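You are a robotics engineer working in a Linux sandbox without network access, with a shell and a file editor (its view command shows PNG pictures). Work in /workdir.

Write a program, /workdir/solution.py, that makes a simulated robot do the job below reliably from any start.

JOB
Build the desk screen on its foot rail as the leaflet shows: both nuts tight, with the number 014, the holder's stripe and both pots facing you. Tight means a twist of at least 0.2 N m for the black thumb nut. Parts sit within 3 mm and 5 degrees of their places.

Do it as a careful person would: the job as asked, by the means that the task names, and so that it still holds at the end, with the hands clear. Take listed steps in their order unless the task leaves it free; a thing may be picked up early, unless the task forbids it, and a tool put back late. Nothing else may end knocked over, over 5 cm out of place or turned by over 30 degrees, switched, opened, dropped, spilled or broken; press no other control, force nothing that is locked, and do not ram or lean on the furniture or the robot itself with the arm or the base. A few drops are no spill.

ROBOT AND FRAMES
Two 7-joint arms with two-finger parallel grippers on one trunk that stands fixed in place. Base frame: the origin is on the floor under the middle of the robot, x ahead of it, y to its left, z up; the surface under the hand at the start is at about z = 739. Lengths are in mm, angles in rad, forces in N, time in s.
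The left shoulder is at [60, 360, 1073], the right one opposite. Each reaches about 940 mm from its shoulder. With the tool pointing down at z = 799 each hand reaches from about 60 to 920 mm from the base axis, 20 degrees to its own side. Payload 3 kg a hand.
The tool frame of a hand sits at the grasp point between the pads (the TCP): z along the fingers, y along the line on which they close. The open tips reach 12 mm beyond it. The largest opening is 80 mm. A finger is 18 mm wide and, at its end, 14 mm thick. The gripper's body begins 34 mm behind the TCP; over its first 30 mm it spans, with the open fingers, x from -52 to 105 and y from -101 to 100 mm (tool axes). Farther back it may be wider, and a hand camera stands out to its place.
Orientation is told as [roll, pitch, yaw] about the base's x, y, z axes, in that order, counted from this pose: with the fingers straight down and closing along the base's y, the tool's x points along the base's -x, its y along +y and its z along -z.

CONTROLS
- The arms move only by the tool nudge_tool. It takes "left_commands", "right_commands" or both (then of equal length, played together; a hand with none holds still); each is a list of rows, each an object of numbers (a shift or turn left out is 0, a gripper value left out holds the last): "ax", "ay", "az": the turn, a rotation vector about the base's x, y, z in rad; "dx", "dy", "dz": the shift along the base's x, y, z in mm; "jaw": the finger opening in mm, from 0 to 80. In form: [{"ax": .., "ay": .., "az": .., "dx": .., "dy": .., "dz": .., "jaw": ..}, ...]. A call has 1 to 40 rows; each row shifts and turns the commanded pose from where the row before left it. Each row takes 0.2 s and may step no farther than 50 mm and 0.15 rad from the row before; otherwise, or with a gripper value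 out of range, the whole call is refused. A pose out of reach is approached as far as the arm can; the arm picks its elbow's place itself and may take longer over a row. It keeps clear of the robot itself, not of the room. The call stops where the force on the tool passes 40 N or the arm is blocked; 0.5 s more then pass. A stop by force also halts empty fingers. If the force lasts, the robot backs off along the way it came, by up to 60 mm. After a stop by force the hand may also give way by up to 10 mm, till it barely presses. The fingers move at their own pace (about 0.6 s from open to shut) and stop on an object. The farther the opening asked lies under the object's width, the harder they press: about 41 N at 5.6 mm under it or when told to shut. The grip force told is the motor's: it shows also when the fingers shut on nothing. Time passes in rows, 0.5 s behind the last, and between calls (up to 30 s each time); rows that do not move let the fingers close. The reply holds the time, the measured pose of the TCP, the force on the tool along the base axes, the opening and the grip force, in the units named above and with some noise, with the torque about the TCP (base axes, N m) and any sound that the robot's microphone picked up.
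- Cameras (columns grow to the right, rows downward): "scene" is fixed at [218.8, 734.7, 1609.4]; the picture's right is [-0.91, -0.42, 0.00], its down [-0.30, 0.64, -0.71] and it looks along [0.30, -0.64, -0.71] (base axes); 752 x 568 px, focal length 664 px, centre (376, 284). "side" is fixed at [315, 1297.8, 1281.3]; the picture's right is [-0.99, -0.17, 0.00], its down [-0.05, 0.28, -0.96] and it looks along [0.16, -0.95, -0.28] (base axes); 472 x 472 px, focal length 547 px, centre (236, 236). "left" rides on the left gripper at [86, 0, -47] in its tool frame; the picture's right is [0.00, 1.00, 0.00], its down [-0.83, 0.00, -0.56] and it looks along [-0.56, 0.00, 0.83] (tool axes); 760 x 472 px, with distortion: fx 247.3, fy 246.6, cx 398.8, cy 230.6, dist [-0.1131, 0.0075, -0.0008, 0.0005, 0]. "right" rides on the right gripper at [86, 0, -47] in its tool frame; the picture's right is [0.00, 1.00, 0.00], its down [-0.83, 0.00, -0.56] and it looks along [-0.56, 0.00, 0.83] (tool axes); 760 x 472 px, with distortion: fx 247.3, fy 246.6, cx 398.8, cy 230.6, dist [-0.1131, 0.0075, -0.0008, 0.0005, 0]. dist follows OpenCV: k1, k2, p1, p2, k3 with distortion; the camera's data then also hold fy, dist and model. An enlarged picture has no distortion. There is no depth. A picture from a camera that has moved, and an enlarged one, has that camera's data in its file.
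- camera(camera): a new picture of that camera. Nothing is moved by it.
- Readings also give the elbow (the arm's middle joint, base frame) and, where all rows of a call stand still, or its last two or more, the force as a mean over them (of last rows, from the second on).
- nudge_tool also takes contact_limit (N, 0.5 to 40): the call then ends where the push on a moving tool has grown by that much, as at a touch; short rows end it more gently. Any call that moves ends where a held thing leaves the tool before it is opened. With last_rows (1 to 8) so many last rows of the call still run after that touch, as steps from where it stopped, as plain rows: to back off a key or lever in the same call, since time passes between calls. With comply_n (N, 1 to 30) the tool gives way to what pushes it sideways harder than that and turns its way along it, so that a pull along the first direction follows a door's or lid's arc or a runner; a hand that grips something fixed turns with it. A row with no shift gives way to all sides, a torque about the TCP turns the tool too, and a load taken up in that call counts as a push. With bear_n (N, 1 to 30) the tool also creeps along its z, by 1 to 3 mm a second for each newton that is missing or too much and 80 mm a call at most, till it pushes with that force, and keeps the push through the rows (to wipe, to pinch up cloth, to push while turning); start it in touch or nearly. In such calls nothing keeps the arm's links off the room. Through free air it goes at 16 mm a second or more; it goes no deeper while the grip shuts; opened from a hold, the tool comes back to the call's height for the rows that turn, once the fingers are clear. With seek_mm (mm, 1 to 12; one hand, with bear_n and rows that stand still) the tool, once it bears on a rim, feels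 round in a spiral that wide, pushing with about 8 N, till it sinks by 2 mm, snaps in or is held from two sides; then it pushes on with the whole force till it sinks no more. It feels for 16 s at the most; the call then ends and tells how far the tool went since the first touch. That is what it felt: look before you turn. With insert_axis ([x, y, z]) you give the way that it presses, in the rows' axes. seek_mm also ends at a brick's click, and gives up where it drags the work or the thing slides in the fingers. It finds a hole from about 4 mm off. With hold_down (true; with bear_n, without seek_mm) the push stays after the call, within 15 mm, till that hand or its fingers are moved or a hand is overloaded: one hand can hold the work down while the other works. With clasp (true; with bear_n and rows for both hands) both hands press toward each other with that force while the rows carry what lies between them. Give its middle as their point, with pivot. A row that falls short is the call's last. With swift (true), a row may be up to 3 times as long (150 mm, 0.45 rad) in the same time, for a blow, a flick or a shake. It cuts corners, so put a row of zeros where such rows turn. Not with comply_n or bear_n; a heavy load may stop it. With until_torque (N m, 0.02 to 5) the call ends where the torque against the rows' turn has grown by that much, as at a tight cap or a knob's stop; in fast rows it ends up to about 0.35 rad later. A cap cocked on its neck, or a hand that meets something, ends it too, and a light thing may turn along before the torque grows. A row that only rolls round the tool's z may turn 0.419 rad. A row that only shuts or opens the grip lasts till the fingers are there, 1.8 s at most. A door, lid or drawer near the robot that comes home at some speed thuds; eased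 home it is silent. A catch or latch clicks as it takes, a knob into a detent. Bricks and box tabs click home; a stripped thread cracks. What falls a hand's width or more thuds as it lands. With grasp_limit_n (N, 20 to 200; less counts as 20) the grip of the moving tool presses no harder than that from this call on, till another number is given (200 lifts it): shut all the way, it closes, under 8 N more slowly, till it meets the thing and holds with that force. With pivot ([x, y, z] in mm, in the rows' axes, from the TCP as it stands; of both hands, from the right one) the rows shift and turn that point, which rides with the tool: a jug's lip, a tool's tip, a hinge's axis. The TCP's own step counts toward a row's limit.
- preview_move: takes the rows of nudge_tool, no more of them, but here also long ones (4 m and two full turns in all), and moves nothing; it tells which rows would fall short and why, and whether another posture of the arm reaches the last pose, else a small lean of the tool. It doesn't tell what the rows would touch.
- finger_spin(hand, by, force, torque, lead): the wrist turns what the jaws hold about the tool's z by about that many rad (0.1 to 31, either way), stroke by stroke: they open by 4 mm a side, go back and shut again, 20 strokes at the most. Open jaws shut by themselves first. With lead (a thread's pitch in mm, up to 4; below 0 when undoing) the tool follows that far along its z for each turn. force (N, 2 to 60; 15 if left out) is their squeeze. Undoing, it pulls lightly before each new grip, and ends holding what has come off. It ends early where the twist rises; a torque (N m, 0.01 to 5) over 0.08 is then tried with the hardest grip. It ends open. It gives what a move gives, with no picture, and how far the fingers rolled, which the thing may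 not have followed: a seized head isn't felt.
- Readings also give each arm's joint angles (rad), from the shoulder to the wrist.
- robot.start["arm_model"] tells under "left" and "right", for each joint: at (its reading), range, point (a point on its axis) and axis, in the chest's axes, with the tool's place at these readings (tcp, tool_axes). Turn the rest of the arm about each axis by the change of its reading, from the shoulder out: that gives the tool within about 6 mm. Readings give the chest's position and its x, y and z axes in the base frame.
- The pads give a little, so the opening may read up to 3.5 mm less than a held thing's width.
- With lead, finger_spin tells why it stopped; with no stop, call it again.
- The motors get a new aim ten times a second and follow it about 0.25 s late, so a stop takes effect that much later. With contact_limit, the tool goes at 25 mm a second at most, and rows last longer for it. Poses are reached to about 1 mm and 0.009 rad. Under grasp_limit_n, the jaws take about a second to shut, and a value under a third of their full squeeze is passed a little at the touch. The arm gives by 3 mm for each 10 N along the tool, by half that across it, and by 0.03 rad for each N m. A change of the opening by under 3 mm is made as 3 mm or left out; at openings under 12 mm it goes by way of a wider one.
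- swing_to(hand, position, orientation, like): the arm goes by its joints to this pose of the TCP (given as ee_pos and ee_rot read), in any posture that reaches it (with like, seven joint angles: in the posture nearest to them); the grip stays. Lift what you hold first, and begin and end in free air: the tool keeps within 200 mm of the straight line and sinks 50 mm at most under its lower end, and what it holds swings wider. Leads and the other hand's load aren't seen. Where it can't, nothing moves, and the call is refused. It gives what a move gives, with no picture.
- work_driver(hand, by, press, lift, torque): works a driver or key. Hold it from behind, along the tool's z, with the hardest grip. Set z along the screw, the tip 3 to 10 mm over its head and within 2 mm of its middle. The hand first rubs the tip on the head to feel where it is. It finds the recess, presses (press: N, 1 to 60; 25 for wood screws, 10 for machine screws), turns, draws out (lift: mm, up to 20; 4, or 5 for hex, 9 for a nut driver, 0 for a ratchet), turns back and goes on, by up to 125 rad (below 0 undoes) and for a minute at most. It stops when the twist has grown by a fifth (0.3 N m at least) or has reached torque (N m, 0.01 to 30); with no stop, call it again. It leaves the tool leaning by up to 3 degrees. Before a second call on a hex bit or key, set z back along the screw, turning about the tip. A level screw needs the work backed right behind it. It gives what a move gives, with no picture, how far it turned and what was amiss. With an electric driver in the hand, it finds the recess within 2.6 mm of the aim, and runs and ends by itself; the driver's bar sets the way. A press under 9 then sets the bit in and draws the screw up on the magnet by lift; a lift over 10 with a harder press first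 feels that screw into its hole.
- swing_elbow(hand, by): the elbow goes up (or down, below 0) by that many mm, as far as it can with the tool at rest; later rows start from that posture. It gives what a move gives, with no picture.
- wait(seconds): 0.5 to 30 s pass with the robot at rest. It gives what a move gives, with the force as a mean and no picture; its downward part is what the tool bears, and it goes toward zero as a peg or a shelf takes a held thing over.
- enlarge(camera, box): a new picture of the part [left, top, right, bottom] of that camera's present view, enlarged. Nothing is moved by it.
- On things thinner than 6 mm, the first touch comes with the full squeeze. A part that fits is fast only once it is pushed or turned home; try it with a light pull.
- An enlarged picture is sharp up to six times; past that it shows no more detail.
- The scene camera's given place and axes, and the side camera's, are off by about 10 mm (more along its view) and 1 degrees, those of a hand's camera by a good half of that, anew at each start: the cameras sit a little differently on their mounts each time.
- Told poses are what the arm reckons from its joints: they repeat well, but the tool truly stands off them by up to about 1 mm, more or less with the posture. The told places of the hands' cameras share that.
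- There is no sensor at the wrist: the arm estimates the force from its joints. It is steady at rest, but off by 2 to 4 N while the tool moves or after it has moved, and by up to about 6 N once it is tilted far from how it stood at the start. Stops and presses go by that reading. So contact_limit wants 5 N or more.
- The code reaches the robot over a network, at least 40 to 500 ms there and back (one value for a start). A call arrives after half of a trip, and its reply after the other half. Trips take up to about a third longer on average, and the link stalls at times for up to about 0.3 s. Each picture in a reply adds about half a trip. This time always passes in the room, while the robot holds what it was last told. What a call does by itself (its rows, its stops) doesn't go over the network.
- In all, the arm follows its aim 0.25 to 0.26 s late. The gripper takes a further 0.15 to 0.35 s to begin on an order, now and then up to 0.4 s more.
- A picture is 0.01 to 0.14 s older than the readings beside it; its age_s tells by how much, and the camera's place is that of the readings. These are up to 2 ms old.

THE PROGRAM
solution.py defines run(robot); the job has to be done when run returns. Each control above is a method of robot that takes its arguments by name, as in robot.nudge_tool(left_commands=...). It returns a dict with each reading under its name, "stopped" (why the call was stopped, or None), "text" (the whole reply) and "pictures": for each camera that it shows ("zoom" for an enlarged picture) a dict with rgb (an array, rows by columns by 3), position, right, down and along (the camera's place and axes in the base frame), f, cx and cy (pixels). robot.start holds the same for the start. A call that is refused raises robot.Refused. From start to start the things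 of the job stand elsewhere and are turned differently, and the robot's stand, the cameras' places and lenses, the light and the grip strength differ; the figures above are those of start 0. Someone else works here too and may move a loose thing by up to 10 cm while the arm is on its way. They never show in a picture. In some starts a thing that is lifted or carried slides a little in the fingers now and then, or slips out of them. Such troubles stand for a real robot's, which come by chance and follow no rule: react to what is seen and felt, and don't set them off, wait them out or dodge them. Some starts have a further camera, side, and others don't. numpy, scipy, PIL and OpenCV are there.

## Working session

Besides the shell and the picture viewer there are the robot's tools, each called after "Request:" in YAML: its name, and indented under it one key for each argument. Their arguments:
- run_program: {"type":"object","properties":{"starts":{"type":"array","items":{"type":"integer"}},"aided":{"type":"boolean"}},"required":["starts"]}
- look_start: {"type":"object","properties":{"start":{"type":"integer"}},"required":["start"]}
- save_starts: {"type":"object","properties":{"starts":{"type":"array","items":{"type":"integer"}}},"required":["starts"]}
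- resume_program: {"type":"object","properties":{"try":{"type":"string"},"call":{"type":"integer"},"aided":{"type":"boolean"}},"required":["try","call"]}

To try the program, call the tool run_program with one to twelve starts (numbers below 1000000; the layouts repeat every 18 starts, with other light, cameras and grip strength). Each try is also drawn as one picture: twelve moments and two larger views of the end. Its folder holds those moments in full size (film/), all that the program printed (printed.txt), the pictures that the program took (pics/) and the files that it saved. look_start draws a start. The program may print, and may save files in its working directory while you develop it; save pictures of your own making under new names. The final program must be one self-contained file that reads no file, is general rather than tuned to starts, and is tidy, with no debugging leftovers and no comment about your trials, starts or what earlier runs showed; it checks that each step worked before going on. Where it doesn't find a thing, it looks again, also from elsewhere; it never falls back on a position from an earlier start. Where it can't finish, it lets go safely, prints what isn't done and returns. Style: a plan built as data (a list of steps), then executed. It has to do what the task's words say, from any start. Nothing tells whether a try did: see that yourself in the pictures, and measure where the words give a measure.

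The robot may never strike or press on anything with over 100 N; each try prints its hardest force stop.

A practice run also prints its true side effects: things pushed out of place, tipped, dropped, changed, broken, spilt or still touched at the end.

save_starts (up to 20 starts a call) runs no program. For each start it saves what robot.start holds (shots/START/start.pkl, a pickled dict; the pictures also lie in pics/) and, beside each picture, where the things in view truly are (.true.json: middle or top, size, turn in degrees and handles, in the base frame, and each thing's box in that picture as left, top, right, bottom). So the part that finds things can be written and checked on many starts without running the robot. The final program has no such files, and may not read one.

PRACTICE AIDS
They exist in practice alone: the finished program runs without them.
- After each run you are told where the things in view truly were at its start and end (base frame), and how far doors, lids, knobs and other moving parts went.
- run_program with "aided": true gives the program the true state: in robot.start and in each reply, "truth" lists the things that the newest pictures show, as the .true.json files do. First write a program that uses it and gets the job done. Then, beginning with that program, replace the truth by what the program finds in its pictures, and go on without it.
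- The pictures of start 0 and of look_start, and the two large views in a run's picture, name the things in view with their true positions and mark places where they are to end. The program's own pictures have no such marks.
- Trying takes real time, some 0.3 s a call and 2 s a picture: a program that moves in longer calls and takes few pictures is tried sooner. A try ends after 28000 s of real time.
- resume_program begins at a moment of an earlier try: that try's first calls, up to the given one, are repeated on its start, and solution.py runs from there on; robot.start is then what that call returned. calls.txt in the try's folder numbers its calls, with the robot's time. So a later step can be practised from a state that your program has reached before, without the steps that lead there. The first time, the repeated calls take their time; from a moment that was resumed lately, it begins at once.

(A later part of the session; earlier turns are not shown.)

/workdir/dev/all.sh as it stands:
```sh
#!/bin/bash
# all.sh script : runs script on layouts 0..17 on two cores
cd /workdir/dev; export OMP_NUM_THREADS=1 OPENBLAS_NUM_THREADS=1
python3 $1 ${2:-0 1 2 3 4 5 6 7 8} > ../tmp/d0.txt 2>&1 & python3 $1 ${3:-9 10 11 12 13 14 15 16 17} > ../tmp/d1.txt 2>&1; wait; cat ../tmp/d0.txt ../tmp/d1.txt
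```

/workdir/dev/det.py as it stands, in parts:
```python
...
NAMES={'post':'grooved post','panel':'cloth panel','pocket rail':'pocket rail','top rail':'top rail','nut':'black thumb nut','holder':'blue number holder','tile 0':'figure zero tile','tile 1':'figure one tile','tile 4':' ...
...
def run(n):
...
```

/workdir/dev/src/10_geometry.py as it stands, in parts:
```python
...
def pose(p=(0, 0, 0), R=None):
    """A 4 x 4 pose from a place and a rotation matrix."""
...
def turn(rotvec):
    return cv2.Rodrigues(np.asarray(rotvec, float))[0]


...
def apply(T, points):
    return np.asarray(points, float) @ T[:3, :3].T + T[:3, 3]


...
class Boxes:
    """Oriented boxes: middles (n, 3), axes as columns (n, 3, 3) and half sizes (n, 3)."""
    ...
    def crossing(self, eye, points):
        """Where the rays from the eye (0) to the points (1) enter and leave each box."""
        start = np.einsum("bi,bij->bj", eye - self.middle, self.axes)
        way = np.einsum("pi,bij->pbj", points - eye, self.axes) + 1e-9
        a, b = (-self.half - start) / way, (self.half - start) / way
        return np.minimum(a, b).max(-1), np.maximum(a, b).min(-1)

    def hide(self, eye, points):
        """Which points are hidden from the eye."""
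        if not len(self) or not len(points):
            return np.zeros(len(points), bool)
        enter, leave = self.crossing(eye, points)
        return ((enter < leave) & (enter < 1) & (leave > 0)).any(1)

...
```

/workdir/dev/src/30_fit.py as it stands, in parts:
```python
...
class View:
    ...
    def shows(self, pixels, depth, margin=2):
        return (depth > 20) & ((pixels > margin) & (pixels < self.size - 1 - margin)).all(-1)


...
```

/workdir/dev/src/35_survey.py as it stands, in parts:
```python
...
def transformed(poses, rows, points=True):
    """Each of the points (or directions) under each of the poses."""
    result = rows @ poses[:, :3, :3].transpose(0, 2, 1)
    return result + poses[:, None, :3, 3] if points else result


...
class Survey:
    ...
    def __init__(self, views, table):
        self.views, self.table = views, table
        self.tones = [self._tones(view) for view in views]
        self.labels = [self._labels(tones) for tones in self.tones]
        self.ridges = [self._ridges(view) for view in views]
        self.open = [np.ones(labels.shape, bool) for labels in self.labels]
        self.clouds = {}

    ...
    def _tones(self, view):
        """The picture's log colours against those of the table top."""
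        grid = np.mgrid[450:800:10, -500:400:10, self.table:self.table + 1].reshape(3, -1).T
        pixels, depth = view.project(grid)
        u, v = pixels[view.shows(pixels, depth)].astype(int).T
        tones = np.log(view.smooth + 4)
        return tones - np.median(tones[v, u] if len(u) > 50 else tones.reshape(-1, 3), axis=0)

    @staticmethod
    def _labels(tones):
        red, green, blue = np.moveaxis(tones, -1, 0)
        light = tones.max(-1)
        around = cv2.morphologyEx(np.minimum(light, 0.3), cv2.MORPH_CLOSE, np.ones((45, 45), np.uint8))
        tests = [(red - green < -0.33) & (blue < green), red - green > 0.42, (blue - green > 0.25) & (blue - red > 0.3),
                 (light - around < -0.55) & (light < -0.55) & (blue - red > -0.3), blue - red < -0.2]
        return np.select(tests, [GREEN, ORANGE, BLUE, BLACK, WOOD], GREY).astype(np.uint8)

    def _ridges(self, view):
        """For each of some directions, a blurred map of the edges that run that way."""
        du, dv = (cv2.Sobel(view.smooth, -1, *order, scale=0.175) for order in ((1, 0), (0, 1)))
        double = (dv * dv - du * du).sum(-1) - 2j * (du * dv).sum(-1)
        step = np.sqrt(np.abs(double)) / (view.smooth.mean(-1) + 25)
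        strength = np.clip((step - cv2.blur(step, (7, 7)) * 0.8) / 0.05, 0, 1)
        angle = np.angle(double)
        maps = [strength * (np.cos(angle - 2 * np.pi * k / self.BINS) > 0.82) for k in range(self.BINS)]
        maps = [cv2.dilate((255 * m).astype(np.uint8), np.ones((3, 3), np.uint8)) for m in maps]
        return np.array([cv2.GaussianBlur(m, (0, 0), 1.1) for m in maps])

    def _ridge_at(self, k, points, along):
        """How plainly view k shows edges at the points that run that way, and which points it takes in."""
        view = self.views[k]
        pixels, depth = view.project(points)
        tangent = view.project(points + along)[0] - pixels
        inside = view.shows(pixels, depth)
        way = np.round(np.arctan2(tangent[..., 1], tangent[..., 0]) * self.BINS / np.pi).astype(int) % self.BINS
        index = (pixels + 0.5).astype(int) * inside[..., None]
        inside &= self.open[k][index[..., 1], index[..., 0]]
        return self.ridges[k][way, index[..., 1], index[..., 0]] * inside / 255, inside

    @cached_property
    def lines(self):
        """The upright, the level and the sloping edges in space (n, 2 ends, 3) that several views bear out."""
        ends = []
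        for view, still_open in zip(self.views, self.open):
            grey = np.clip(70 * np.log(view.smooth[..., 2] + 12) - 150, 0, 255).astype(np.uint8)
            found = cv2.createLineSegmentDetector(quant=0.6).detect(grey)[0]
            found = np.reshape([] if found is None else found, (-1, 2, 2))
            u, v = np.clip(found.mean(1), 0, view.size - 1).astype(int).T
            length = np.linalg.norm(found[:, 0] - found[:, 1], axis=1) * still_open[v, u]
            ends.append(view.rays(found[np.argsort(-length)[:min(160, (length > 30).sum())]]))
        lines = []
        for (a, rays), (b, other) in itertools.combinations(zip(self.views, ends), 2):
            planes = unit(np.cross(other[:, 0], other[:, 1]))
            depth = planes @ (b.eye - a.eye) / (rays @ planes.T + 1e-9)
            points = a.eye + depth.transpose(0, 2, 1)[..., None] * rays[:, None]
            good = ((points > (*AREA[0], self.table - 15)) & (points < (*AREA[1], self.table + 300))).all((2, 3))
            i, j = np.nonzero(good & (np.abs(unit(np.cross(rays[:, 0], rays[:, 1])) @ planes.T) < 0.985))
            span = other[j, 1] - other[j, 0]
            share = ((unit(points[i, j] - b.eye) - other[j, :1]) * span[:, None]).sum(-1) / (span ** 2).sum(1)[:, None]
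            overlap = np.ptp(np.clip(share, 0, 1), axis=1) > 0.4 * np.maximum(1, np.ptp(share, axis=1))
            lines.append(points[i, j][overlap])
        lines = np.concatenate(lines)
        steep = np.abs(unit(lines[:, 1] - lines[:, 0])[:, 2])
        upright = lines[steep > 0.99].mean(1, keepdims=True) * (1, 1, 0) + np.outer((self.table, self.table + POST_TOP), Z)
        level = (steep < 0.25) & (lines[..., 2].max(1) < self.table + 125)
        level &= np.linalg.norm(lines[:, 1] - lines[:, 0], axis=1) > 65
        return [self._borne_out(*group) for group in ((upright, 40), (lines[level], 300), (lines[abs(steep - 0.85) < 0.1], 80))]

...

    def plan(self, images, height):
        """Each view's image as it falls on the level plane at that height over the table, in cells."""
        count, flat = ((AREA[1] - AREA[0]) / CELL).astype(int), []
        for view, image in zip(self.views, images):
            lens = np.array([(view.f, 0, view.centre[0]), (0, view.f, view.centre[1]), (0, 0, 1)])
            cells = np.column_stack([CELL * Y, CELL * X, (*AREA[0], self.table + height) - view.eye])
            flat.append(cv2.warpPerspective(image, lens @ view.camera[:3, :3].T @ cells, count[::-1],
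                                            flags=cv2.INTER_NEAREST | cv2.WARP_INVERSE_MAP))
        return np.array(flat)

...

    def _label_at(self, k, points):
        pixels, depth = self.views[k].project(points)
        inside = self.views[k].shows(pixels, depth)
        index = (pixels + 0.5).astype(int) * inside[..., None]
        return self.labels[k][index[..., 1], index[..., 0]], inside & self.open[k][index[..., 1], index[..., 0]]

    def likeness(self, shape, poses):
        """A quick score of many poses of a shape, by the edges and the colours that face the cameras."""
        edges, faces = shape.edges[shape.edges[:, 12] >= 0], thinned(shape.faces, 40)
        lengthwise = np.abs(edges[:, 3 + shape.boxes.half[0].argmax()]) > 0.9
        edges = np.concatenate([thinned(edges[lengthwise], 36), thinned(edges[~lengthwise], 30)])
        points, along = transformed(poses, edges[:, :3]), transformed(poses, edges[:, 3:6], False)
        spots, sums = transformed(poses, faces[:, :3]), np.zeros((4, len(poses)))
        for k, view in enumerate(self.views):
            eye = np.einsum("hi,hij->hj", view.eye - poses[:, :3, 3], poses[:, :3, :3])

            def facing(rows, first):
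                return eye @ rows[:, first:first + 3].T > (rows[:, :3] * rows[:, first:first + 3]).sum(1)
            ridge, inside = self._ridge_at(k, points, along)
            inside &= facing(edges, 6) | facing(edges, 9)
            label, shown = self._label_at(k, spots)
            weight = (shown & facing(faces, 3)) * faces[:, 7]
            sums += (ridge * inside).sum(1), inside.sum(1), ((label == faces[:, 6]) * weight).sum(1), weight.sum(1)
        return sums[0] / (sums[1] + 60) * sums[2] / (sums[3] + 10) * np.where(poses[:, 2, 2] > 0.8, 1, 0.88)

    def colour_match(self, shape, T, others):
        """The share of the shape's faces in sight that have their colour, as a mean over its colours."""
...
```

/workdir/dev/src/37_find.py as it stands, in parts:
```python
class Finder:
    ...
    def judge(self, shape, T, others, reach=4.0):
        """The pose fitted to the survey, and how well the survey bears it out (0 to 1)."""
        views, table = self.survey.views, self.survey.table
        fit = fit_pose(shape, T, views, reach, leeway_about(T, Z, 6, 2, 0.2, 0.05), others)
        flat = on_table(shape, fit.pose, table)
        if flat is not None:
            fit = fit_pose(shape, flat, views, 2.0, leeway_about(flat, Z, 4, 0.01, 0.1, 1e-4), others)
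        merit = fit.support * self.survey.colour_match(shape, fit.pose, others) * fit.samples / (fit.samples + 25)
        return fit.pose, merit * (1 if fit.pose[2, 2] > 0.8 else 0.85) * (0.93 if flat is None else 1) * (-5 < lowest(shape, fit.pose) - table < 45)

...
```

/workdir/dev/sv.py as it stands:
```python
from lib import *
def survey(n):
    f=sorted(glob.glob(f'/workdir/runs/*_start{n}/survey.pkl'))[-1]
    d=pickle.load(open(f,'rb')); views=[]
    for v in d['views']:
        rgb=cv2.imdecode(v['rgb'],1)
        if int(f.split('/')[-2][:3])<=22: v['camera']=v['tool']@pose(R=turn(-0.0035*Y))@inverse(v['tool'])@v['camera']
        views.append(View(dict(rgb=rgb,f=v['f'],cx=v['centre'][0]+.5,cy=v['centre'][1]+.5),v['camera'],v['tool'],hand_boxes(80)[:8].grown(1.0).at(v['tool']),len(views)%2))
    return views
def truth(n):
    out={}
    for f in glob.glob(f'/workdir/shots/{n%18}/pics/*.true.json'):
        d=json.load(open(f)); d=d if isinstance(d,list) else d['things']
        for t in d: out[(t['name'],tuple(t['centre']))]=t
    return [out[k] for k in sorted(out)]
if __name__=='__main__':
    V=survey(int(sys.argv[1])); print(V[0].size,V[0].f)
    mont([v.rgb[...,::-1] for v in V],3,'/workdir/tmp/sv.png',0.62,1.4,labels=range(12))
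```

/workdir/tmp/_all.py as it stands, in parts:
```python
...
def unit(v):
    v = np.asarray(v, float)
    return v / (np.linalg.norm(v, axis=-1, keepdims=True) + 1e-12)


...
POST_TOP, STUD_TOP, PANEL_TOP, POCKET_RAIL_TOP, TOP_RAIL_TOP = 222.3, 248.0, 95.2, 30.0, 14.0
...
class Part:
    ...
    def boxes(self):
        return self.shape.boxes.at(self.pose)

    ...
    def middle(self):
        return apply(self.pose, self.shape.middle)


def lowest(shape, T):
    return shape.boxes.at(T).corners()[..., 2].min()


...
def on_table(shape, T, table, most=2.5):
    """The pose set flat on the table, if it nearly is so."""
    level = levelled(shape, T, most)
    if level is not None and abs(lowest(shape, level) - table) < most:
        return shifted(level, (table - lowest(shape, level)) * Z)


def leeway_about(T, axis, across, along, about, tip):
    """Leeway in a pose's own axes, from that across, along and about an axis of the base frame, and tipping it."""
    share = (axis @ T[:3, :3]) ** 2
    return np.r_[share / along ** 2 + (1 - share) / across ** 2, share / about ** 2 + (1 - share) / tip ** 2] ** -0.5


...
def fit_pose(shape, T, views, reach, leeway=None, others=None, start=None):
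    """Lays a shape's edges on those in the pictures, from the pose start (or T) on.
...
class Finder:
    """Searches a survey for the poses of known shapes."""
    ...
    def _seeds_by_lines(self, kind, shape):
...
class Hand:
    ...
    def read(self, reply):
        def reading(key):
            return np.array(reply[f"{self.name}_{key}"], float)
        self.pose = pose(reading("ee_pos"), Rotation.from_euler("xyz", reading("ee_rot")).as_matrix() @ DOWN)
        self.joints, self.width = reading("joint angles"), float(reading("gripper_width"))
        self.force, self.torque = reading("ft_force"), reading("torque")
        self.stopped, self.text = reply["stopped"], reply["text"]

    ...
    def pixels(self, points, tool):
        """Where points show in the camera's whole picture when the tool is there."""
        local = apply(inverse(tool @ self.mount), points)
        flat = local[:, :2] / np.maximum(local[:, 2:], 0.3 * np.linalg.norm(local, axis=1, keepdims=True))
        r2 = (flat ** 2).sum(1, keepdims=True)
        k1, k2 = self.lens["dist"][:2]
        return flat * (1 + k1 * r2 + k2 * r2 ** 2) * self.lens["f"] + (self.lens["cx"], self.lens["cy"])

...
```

```bash
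cd /workdir/dev; python3 - <<'P'
f='src/30_fit.py'; s=open(f).read()
s=s.replace('''        return (depth > 20) & ((pixels > margin) & (pixels < self.size - 1 - margin)).all(-1)''','''        u, v, (width, height) = pixels[..., 0], pixels[..., 1], self.size - 1 - margin
        return (depth > 20) & (u > margin) & (u < width) & (v > margin) & (v < height)''')
open(f,'w').write(s)
f='src/10_geometry.py'; s=open(f).read()
i=s.index('        start = np.einsum("bi,bij->bj"'); j=s.index('    def hide(')
s=s[:i]+'''        start, half = np.einsum("bi,bij->jb", eye - self.middle, self.axes)[:, None], self.half.T[:, None]
        way = (points - eye) @ self.axes.transpose(2, 1, 0) + 1e-9
        a, b = (-half - start) / way, (half - start) / way
        return np.minimum(a, b).max(0), np.maximum(a, b).min(0)

'''+s[j:]
open(f,'w').write(s)
f='src/35_survey.py'; s=open(f).read()
i=s.index('    def _ridge_at('); j=s.index('    @cached_property')
s=s[:i]+'''    def _locate(self, k, points):
        """The points' pixel numbers in view k, which of them are open to its sight, and their rays' slopes."""
        view = self.views[k]
        R, (width, height) = view.camera[:3, :3].T, view.size
        x, y, z = (R @ points.reshape(-1, 3).T - (R @ view.eye)[:, None]).astype(np.float32).reshape(3, *points.shape[:-1])
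        x, y = x / np.maximum(z, 1), y / np.maximum(z, 1)
        u, v = ((float(view.f) * slope + float(centre + 0.5)).astype(np.int32) for slope, centre in zip((x, y), view.centre))
        inside = (z > 20) & (u > 2) & (u < width - 2) & (v > 2) & (v < height - 2)
        index = (v * width + u) * inside
        return index, inside & self.open[k].take(index), x, y

    def _label_at(self, k, points):
        index, inside, _, _ = self._locate(k, points)
        return self.labels[k].take(index), inside

    def _ridge_at(self, k, points, along):
        """How plainly view k shows edges at the points that run that way, and which points it takes in."""
        index, inside, x, y = self._locate(k, points)
        a, b, c = (self.views[k].camera[:3, :3].T @ along.reshape(-1, 3).T).astype(np.float32).reshape(3, *along.shape[:-1])
        way = np.rint(np.arctan2(b - c * y, a - c * x) * (self.BINS / np.pi)).astype(np.int32) % self.BINS
        return self.ridges[k].take(way * self.labels[k].size + index) * inside / np.float32(255), inside

'''+s[j:]
i=s.index('    def _label_at(self, k, points):\n        pixels'); j=s.index('    def likeness')
s=s[:i]+s[j:]
s=s.replace('''        ends = []
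        for view, still_open in zip(self.views, self.open):
            grey = np.clip(70 * np.log(view.smooth[..., 2] + 12) - 150, 0, 255).astype(np.uint8)
            found = cv2.createLineSegmentDetector(quant=0.6).detect(grey)[0]
            found = np.reshape([] if found is None else found, (-1, 2, 2))
''','''        ends = []
        for view, found, still_open in zip(self.views, self.segments, self.open):
''').replace('''        self.open = [np.ones''','''        self.segments = [self._segments(view) for view in views]
        self.open = [np.ones''').replace('''    def _ridges(self, view):''','''    @staticmethod
    def _segments(view):
        grey = np.clip(70 * np.log(view.smooth[..., 2] + 12) - 150, 0, 255).astype(np.uint8)
        found = cv2.createLineSegmentDetector(quant=0.6).detect(grey)[0]
        return np.reshape([] if found is None else found, (-1, 2, 2))

    def _ridges(self, view):''')
open(f,'w').write(s)
P
cat > t.py <<'P'
from det import *
import det
n=int(sys.argv[1]); kind={8:'top rail',16:'panel'}[n]
of=Finder.find; oj=Finder.judge
def find(self,k,shape,known):
    if k!=kind: return None,0
    seeds=np.array(self._seeds_by_lines(k,shape)); mid=transformed(seeds,shape.middle[None])[:,0]
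    for t in truth(n):
        if t['name']==NAMES[k]:
            T=pose(t['centre'],turn(np.radians(t['yaw'])*Z))@pose(-shape.hull.middle[0]); d=np.linalg.norm(mid-t['centre'],axis=1); i=np.argsort(d)[:4]
            print('true',t['centre'],self.survey.likeness(shape,T[None]),'seeds',len(seeds),d[i],self.survey.likeness(shape,seeds[i]), oj(self,shape,T,Boxes())[1])
    return of(self,k,shape,known)
def judge(self,shape,T,others,reach=4.):
    r=oj(self,shape,T,others,reach); print('  judge',apply(T,shape.middle),T[2,:3],self.survey.likeness(shape,T[None]),'->',apply(r[0],shape.middle),r[0][2,:3],'%.2f low %.1f'%(r[1],lowest(shape,r[0])-self.survey.table)); return r
Finder.find=find; Finder.judge=judge
run(n)
P
./all.sh t.py 8 16 | cut -c1-200
```

```text
true [513.0, 81.0, 755.0] [0.58] seeds 4084 [0.63 0.63 0.81 0.81] [0.6  0.62 0.6  0.6 ] 0.0
  judge [512.8   80.   755.57] [0. 0. 1.] [0.63] -> [515.38  80.22 753.4 ] [0.01 0.19 0.98] 0.00 low -5.9
  judge [514.07  81.38 755.57] [0. 0. 1.] [0.61] -> [515.39  80.23 753.39] [-0.01 -0.19  0.98] 0.00 low -5.8
8 foot 0.55 ds -0.003 dz 0.7 |  top rail NONE pocket rail NONE nut NONE nut NONE cup NONE caddy NONE panel NONE panel NONE post NONE post NONE holder NONE tile 4 NONE tile 0 NONE tile 1 NONE post boar
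true [477.0, 503.0, 791.0] [0.42] seeds 4492 [14.67 14.67 16.5  16.5 ] [0.08 0.09 0.35 0.36] 0.6105442430245439
true [491.0, 440.0, 791.0] [0.51] seeds 4492 [ 0.53  0.53 10.62 10.62] [0.51 0.52 0.23 0.22] 0.6072159216696815
  judge [489.46 440.12 790.59] [-0.  0.  1.] [0.54] -> [489.27 440.02 791.33] [-0.01  0.    1.  ] 0.61 low 7.8
  judge [489.58 440.5  791.61] [-0.01 -0.    1.  ] [0.53] -> [489.24 440.03 791.33] [ 0.01 -0.    1.  ] 0.60 low 7.9
true [477.0, 503.0, 791.0] [0.45] seeds 4440 [35.57 35.57 41.03 41.03] [0.01 0.01 0.01 0.01] 0.610544239104176
true [491.0, 440.0, 791.0] [0.] seeds 4440 [24.7  24.7  27.98 27.98] [0.01 0.01 0.01 0.01] 0.0
  judge [ 423.34 -254.71  744.17] [0. 1. 0.] [0.19] -> [ 422.83 -254.26  746.39] [ 0.01  0.97 -0.24] 0.00 low -9.4
  judge [ 424.59 -263.6   744.17] [0. 1. 0.] [0.18] -> [ 425.67 -264.86  746.28] [-0.    0.97  0.24] 0.00 low -8.5
  judge [ 384.78 -115.3   744.17] [0. 1. 0.] [0.17] -> [ 386.11 -117.36  747.47] [ 0.    0.97 -0.25] 0.00 low -8.3
  judge [ 444.73 -337.24  744.17] [0. 1. 0.] [0.17] -> [ 445.51 -338.72  745.78] [-0.01  0.97  0.22] 0.00 low -9.4
  judge [368.19 -50.4  744.17] [0. 1. 0.] [0.17] -> [368.09 -50.09 747.61] [-0.    0.96  0.26] 0.00 low -8.7
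  judge [ 444.43 -337.33  744.17] [0. 1. 0.] [0.17] -> [ 445.57 -338.92  745.84] [ 0.01  0.97 -0.22] 0.00 low -9.6
16 foot 0.51 ds -0.003 dz -1.4 |  top rail NONE pocket rail NONE nut NONE nut NONE cup NONE caddy NONE pal 61/54 panel NONE post NONE post NONE holder NONE tile 4 NONE tile 0 NONE tile 1 NONE post boa
```

```bash
cd /workdir/dev; python3 - <<'P'
f='src/35_survey.py'; s=open(f).read()
s=s.replace('''        lines = []
        for (a, rays), (b, other) in itertools.combinations(zip(self.views, ends), 2):''','''        lines, sources = [], []
        for (m, a, rays), (n, b, other) in itertools.combinations(zip(itertools.count(0, 160), self.views, ends), 2):''')
s=s.replace('''            lines.append(points[i, j][overlap])
        lines = np.concatenate(lines)
''','''            lines.append(points[i, j][overlap])
            sources.append(np.c_[m + i, n + j][overlap])
        lines, sources = np.concatenate(lines), np.concatenate(sources)
''')
i=s.index('        upright = lines[steep'); j=s.index('    def plan(')
s=s[:i]+'''        upright, level = steep > 0.99, (steep < 0.25) & (lines[..., 2].max(1) < self.table + 125)
        level &= np.linalg.norm(lines[:, 1] - lines[:, 0], axis=1) > 65
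        lines[upright] = lines[upright].mean(1, keepdims=True) * (1, 1, 0) + np.outer((0, POST_TOP), Z) + self.table * Z
        return [self._borne_out(lines[which], sources[which], most)
                for which, most in ((upright, 40), (level, 300), (abs(steep - 0.85) < 0.1, 80))]

    def _borne_out(self, lines, sources, most):
        """The best of the lines, no two alike and only a few from each segment in a picture."""
        span = lines[:, 1:] - lines[:, :1]
        points = lines[:, :1] + np.linspace(0.06, 0.94, 10)[:, None] * span
        shown, inside = np.mean([self._ridge_at(k, points, unit(span)) for k in range(len(self.views))], -1).transpose(1, 0, 2)
        order = np.argsort(-(shown ** 2).sum(0) / (inside.sum(0) + 2) * np.linalg.norm(span[:, 0], axis=1) ** 0.3)
        lines, sources, kept, uses = lines[order], sources[order], [], np.zeros(160 * len(self.views))
        while len(lines) and len(kept) < most:
            kept.append(lines[0])
            length, way = np.linalg.norm(lines[0, 1] - lines[0, 0]), unit(lines[0, 1] - lines[0, 0])
            offset = lines - lines[0].mean(0)
            alike = (np.linalg.norm(np.cross(offset, way), axis=-1) < 6).all(1) & (np.abs(offset.mean(1) @ way) < length / 2)
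            uses[sources[alike]] += 1
            rest = ~alike & (uses[sources] < 3).all(1)
            lines, sources = lines[rest], sources[rest]
        return np.reshape(kept, (-1, 2, 3))

'''+s[j:]
open(f,'w').write(s)
f='src/37_find.py'; s=open(f).read()
i=s.index('        views, table = self.survey.views, self.survey.table'); j=s.index('    def find(self')
s=s[:i]+'''        views, table, fits = self.survey.views, self.survey.table, []
        if on_table(shape, T, table, 0.1) is None:
            fits.append((fit_pose(shape, T, views, reach, leeway_about(T, Z, 6, 2, 0.2, 0.03), others), 0.9))
            T = fits[0][0].pose
        T = on_table(shape, T, table, 6 if shape.boxes.half.max() > 80 else 3.2)
        if T is not None:
            fits.append((fit_pose(shape, T, views, reach, leeway_about(T, Z, 6, 0.001, 0.2, 1e-6), others), 1.0))
        found = [(fit.pose, fit.support * fit.samples / (fit.samples + 25) * self.survey.colour_match(shape, fit.pose, others)
                  * usual * (1 if fit.pose[2, 2] > 0.8 else 0.8) * (-4 < lowest(shape, fit.pose) - table < 45))
                 for fit, usual in fits]
        return max(found, key=lambda item: item[1])

'''+s[j:]
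open(f,'w').write(s)
P
timeout 578 ./all.sh det.py | sed -E 's/ [a-z0-9]{3} [0-9]+\/[0-9]+( |$)/ /g; s/ [a-z0-9]{3} [0-9]+\/[0-9]+( |$)/ /g'
```

```text
0 foot 0.40 ds -0.001 dz -0.0 |  nut 47/49 pal 52/59 ti4 31/25 tid 49/54 hot 24/30[BAD 11 0 0] leaf 1 t 21
1 foot 0.47 ds -0.002 dz -0.6 |  nut 54/65 pal 62/61 pot 46/37[BAD 13 -0 0] ti1 30/18 leaf 1 t 24
2 foot 0.41 ds 0.000 dz -0.5 |  nut 50/60 pal 68/62 ti4 28/19 tid 58/46 leaf 1 t 22
3 foot 0.54 ds 0.001 dz -0.8 |  nut 49/64 pal 61/44 ti4 36/22 tid 61/57 leaf 1 t 21
4 foot 0.55 ds -0.000 dz -0.2 |  nut 51/62 pal 67/63 ti4 33/22 tid 58/63 leaf 1 t 20
5 foot 0.45 ds 0.001 dz -0.7 |  nut 47/60 pal 60/46 ti4 43/27 tid 62/62 leaf 1 t 23
6 foot 0.54 ds -0.001 dz 0.2 |  nut 45/45 pal 35/41 ti4 27/22 tid 31/34 leaf 1 t 21
7 foot 0.51 ds -0.001 dz 0.1 |  nut 51/59 pal 65/46 ti4 33/35[BAD 3 -2 8] ti0 32/36[BAD 4 1 7] hot 31/26 leaf 1 t 23
8 foot 0.55 ds -0.002 dz 0.1 |  nut 47/59 pal 58/52 hor 53/51[BAD 1 180 0] pod 57/56 leaf 1 t 22
9 foot 0.57 ds -0.001 dz -1.0 |  nut 55/64 pal 47/45[BAD 9 0 0] pal 56/37[BAD 40 0 0] ti4 38/18 tid 60/39 leaf 1 t 20
10 foot 0.56 ds -0.001 dz -0.8 |  nut 42/47 pal 51/53 hor 59/42[BAD 1 -180 4] pod 60/59 leaf 1 t 21
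11 foot 0.53 ds -0.000 dz 0.2 |  nut 48/62 pal 59/58 ti4 33/24 tid 57/66 leaf 1 t 23
12 foot 0.48 ds 0.000 dz -1.2 |  nut 51/55 pal 65/59 hor 55/40[BAD 1 180 0] pod 55/52 leaf 1 t 24
13 foot 0.60 ds -0.003 dz -0.3 |  nut 51/61 pal 65/48 ti4 28/23[BAD 6 1 0] ti1 27/28[BAD 5 -1 8] leaf 1 t 22
14 foot 0.58 ds -0.001 dz -0.9 |  nut 48/51 pal 65/49 ti4 39/22 tid 65/60 leaf 1 t 21
15 foot 0.48 ds -0.000 dz -0.3 |  nut 55/65 pal 70/45 ti4 33/21 tid 67/55 leaf 1 t 22
16 foot 0.51 ds -0.002 dz -0.7 |  nut 44/57 pal 15/16[BAD 648 -88 90] ti4 25/16 tid 59/61 hot 26/22[BAD 590 84 0] leaf 1 t 25
17 foot 0.38 ds -0.001 dz -0.4 |  nut 45/61 pal 57/60 ti4 27/18 tid 46/49 hot 21/23[BAD 166 6 0] leaf 1 t 23
```

```bash
cd /workdir; ls -la dev dev/src; wc -l dev/src/*
```

```text
dev:
total 112
drwxr-xr-x 3 agent agent 4096 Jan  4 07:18 .
drwxr-xr-x 8 agent agent 4096 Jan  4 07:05 ..
-rwxr-xr-x 1 agent agent  298 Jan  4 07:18 all.sh
-rw-r--r-- 1 agent agent 2439 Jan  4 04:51 base0.py
-rwxr-xr-x 1 agent agent  354 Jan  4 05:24 build.sh
-rw-r--r-- 1 agent agent 2452 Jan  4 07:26 det.py
-rw-r--r-- 1 agent agent 1270 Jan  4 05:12 lib.py
-rw-r--r-- 1 agent agent 1787 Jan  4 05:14 m1.py
-rw-r--r-- 1 agent agent 4457 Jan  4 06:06 m2.py
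-rw-r--r-- 1 agent agent  289 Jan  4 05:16 m2a.py
-rw-r--r-- 1 agent agent 1065 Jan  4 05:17 m2b.py
-rw-r--r-- 1 agent agent 2422 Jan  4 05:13 meas.py
-rw-r--r-- 1 agent agent  921 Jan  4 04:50 mont.py
drwxr-xr-x 2 agent agent 4096 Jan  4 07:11 src
-rw-r--r-- 1 agent agent 3671 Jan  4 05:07 survey_collect.py
-rw-r--r-- 1 agent agent  947 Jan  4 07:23 sv.py
-rw-r--r-- 1 agent agent  994 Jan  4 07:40 t.py
-rw-r--r-- 1 agent agent  971 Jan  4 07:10 t2.py
-rw-r--r-- 1 agent agent 2553 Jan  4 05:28 x1.py
-rw-r--r-- 1 agent agent 2512 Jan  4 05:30 x2.py
-rw-r--r-- 1 agent agent 1689 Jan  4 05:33 x3.py
-rw-r--r-- 1 agent agent 1248 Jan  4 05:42 x4.py
-rw-r--r-- 1 agent agent 3141 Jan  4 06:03 x5.py
-rw-r--r-- 1 agent agent  828 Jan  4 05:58 x6.py
-rw-r--r-- 1 agent agent 5653 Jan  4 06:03 x_common.py
-rw-r--r-- 1 agent agent 1090 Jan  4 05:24 x_survey.py

dev/src:
total 84
drwxr-xr-x 2 agent agent  4096 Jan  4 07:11 .
drwxr-xr-x 3 agent agent  4096 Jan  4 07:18 ..
-rw-r--r-- 1 agent agent   259 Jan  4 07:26 00_head.py
-rw-r--r-- 1 agent agent  4939 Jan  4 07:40 10_geometry.py
-rw-r--r-- 1 agent agent  6987 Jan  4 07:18 20_shape.py
-rw-r--r-- 1 agent agent  5968 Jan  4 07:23 25_parts.py
-rw-r--r-- 1 agent agent  8816 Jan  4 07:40 30_fit.py
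-rw-r--r-- 1 agent agent 12201 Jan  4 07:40 35_survey.py
-rw-r--r-- 1 agent agent  8973 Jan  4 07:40 37_find.py
-rw-r--r-- 1 agent agent 11501 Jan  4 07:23 40_arm.py
    9 dev/src/00_head.py
  135 dev/src/10_geometry.py
  125 dev/src/20_shape.py
  112 dev/src/25_parts.py
  160 dev/src/30_fit.py
  199 dev/src/35_survey.py
  141 dev/src/37_find.py
  215 dev/src/40_arm.py
 1096 total
```

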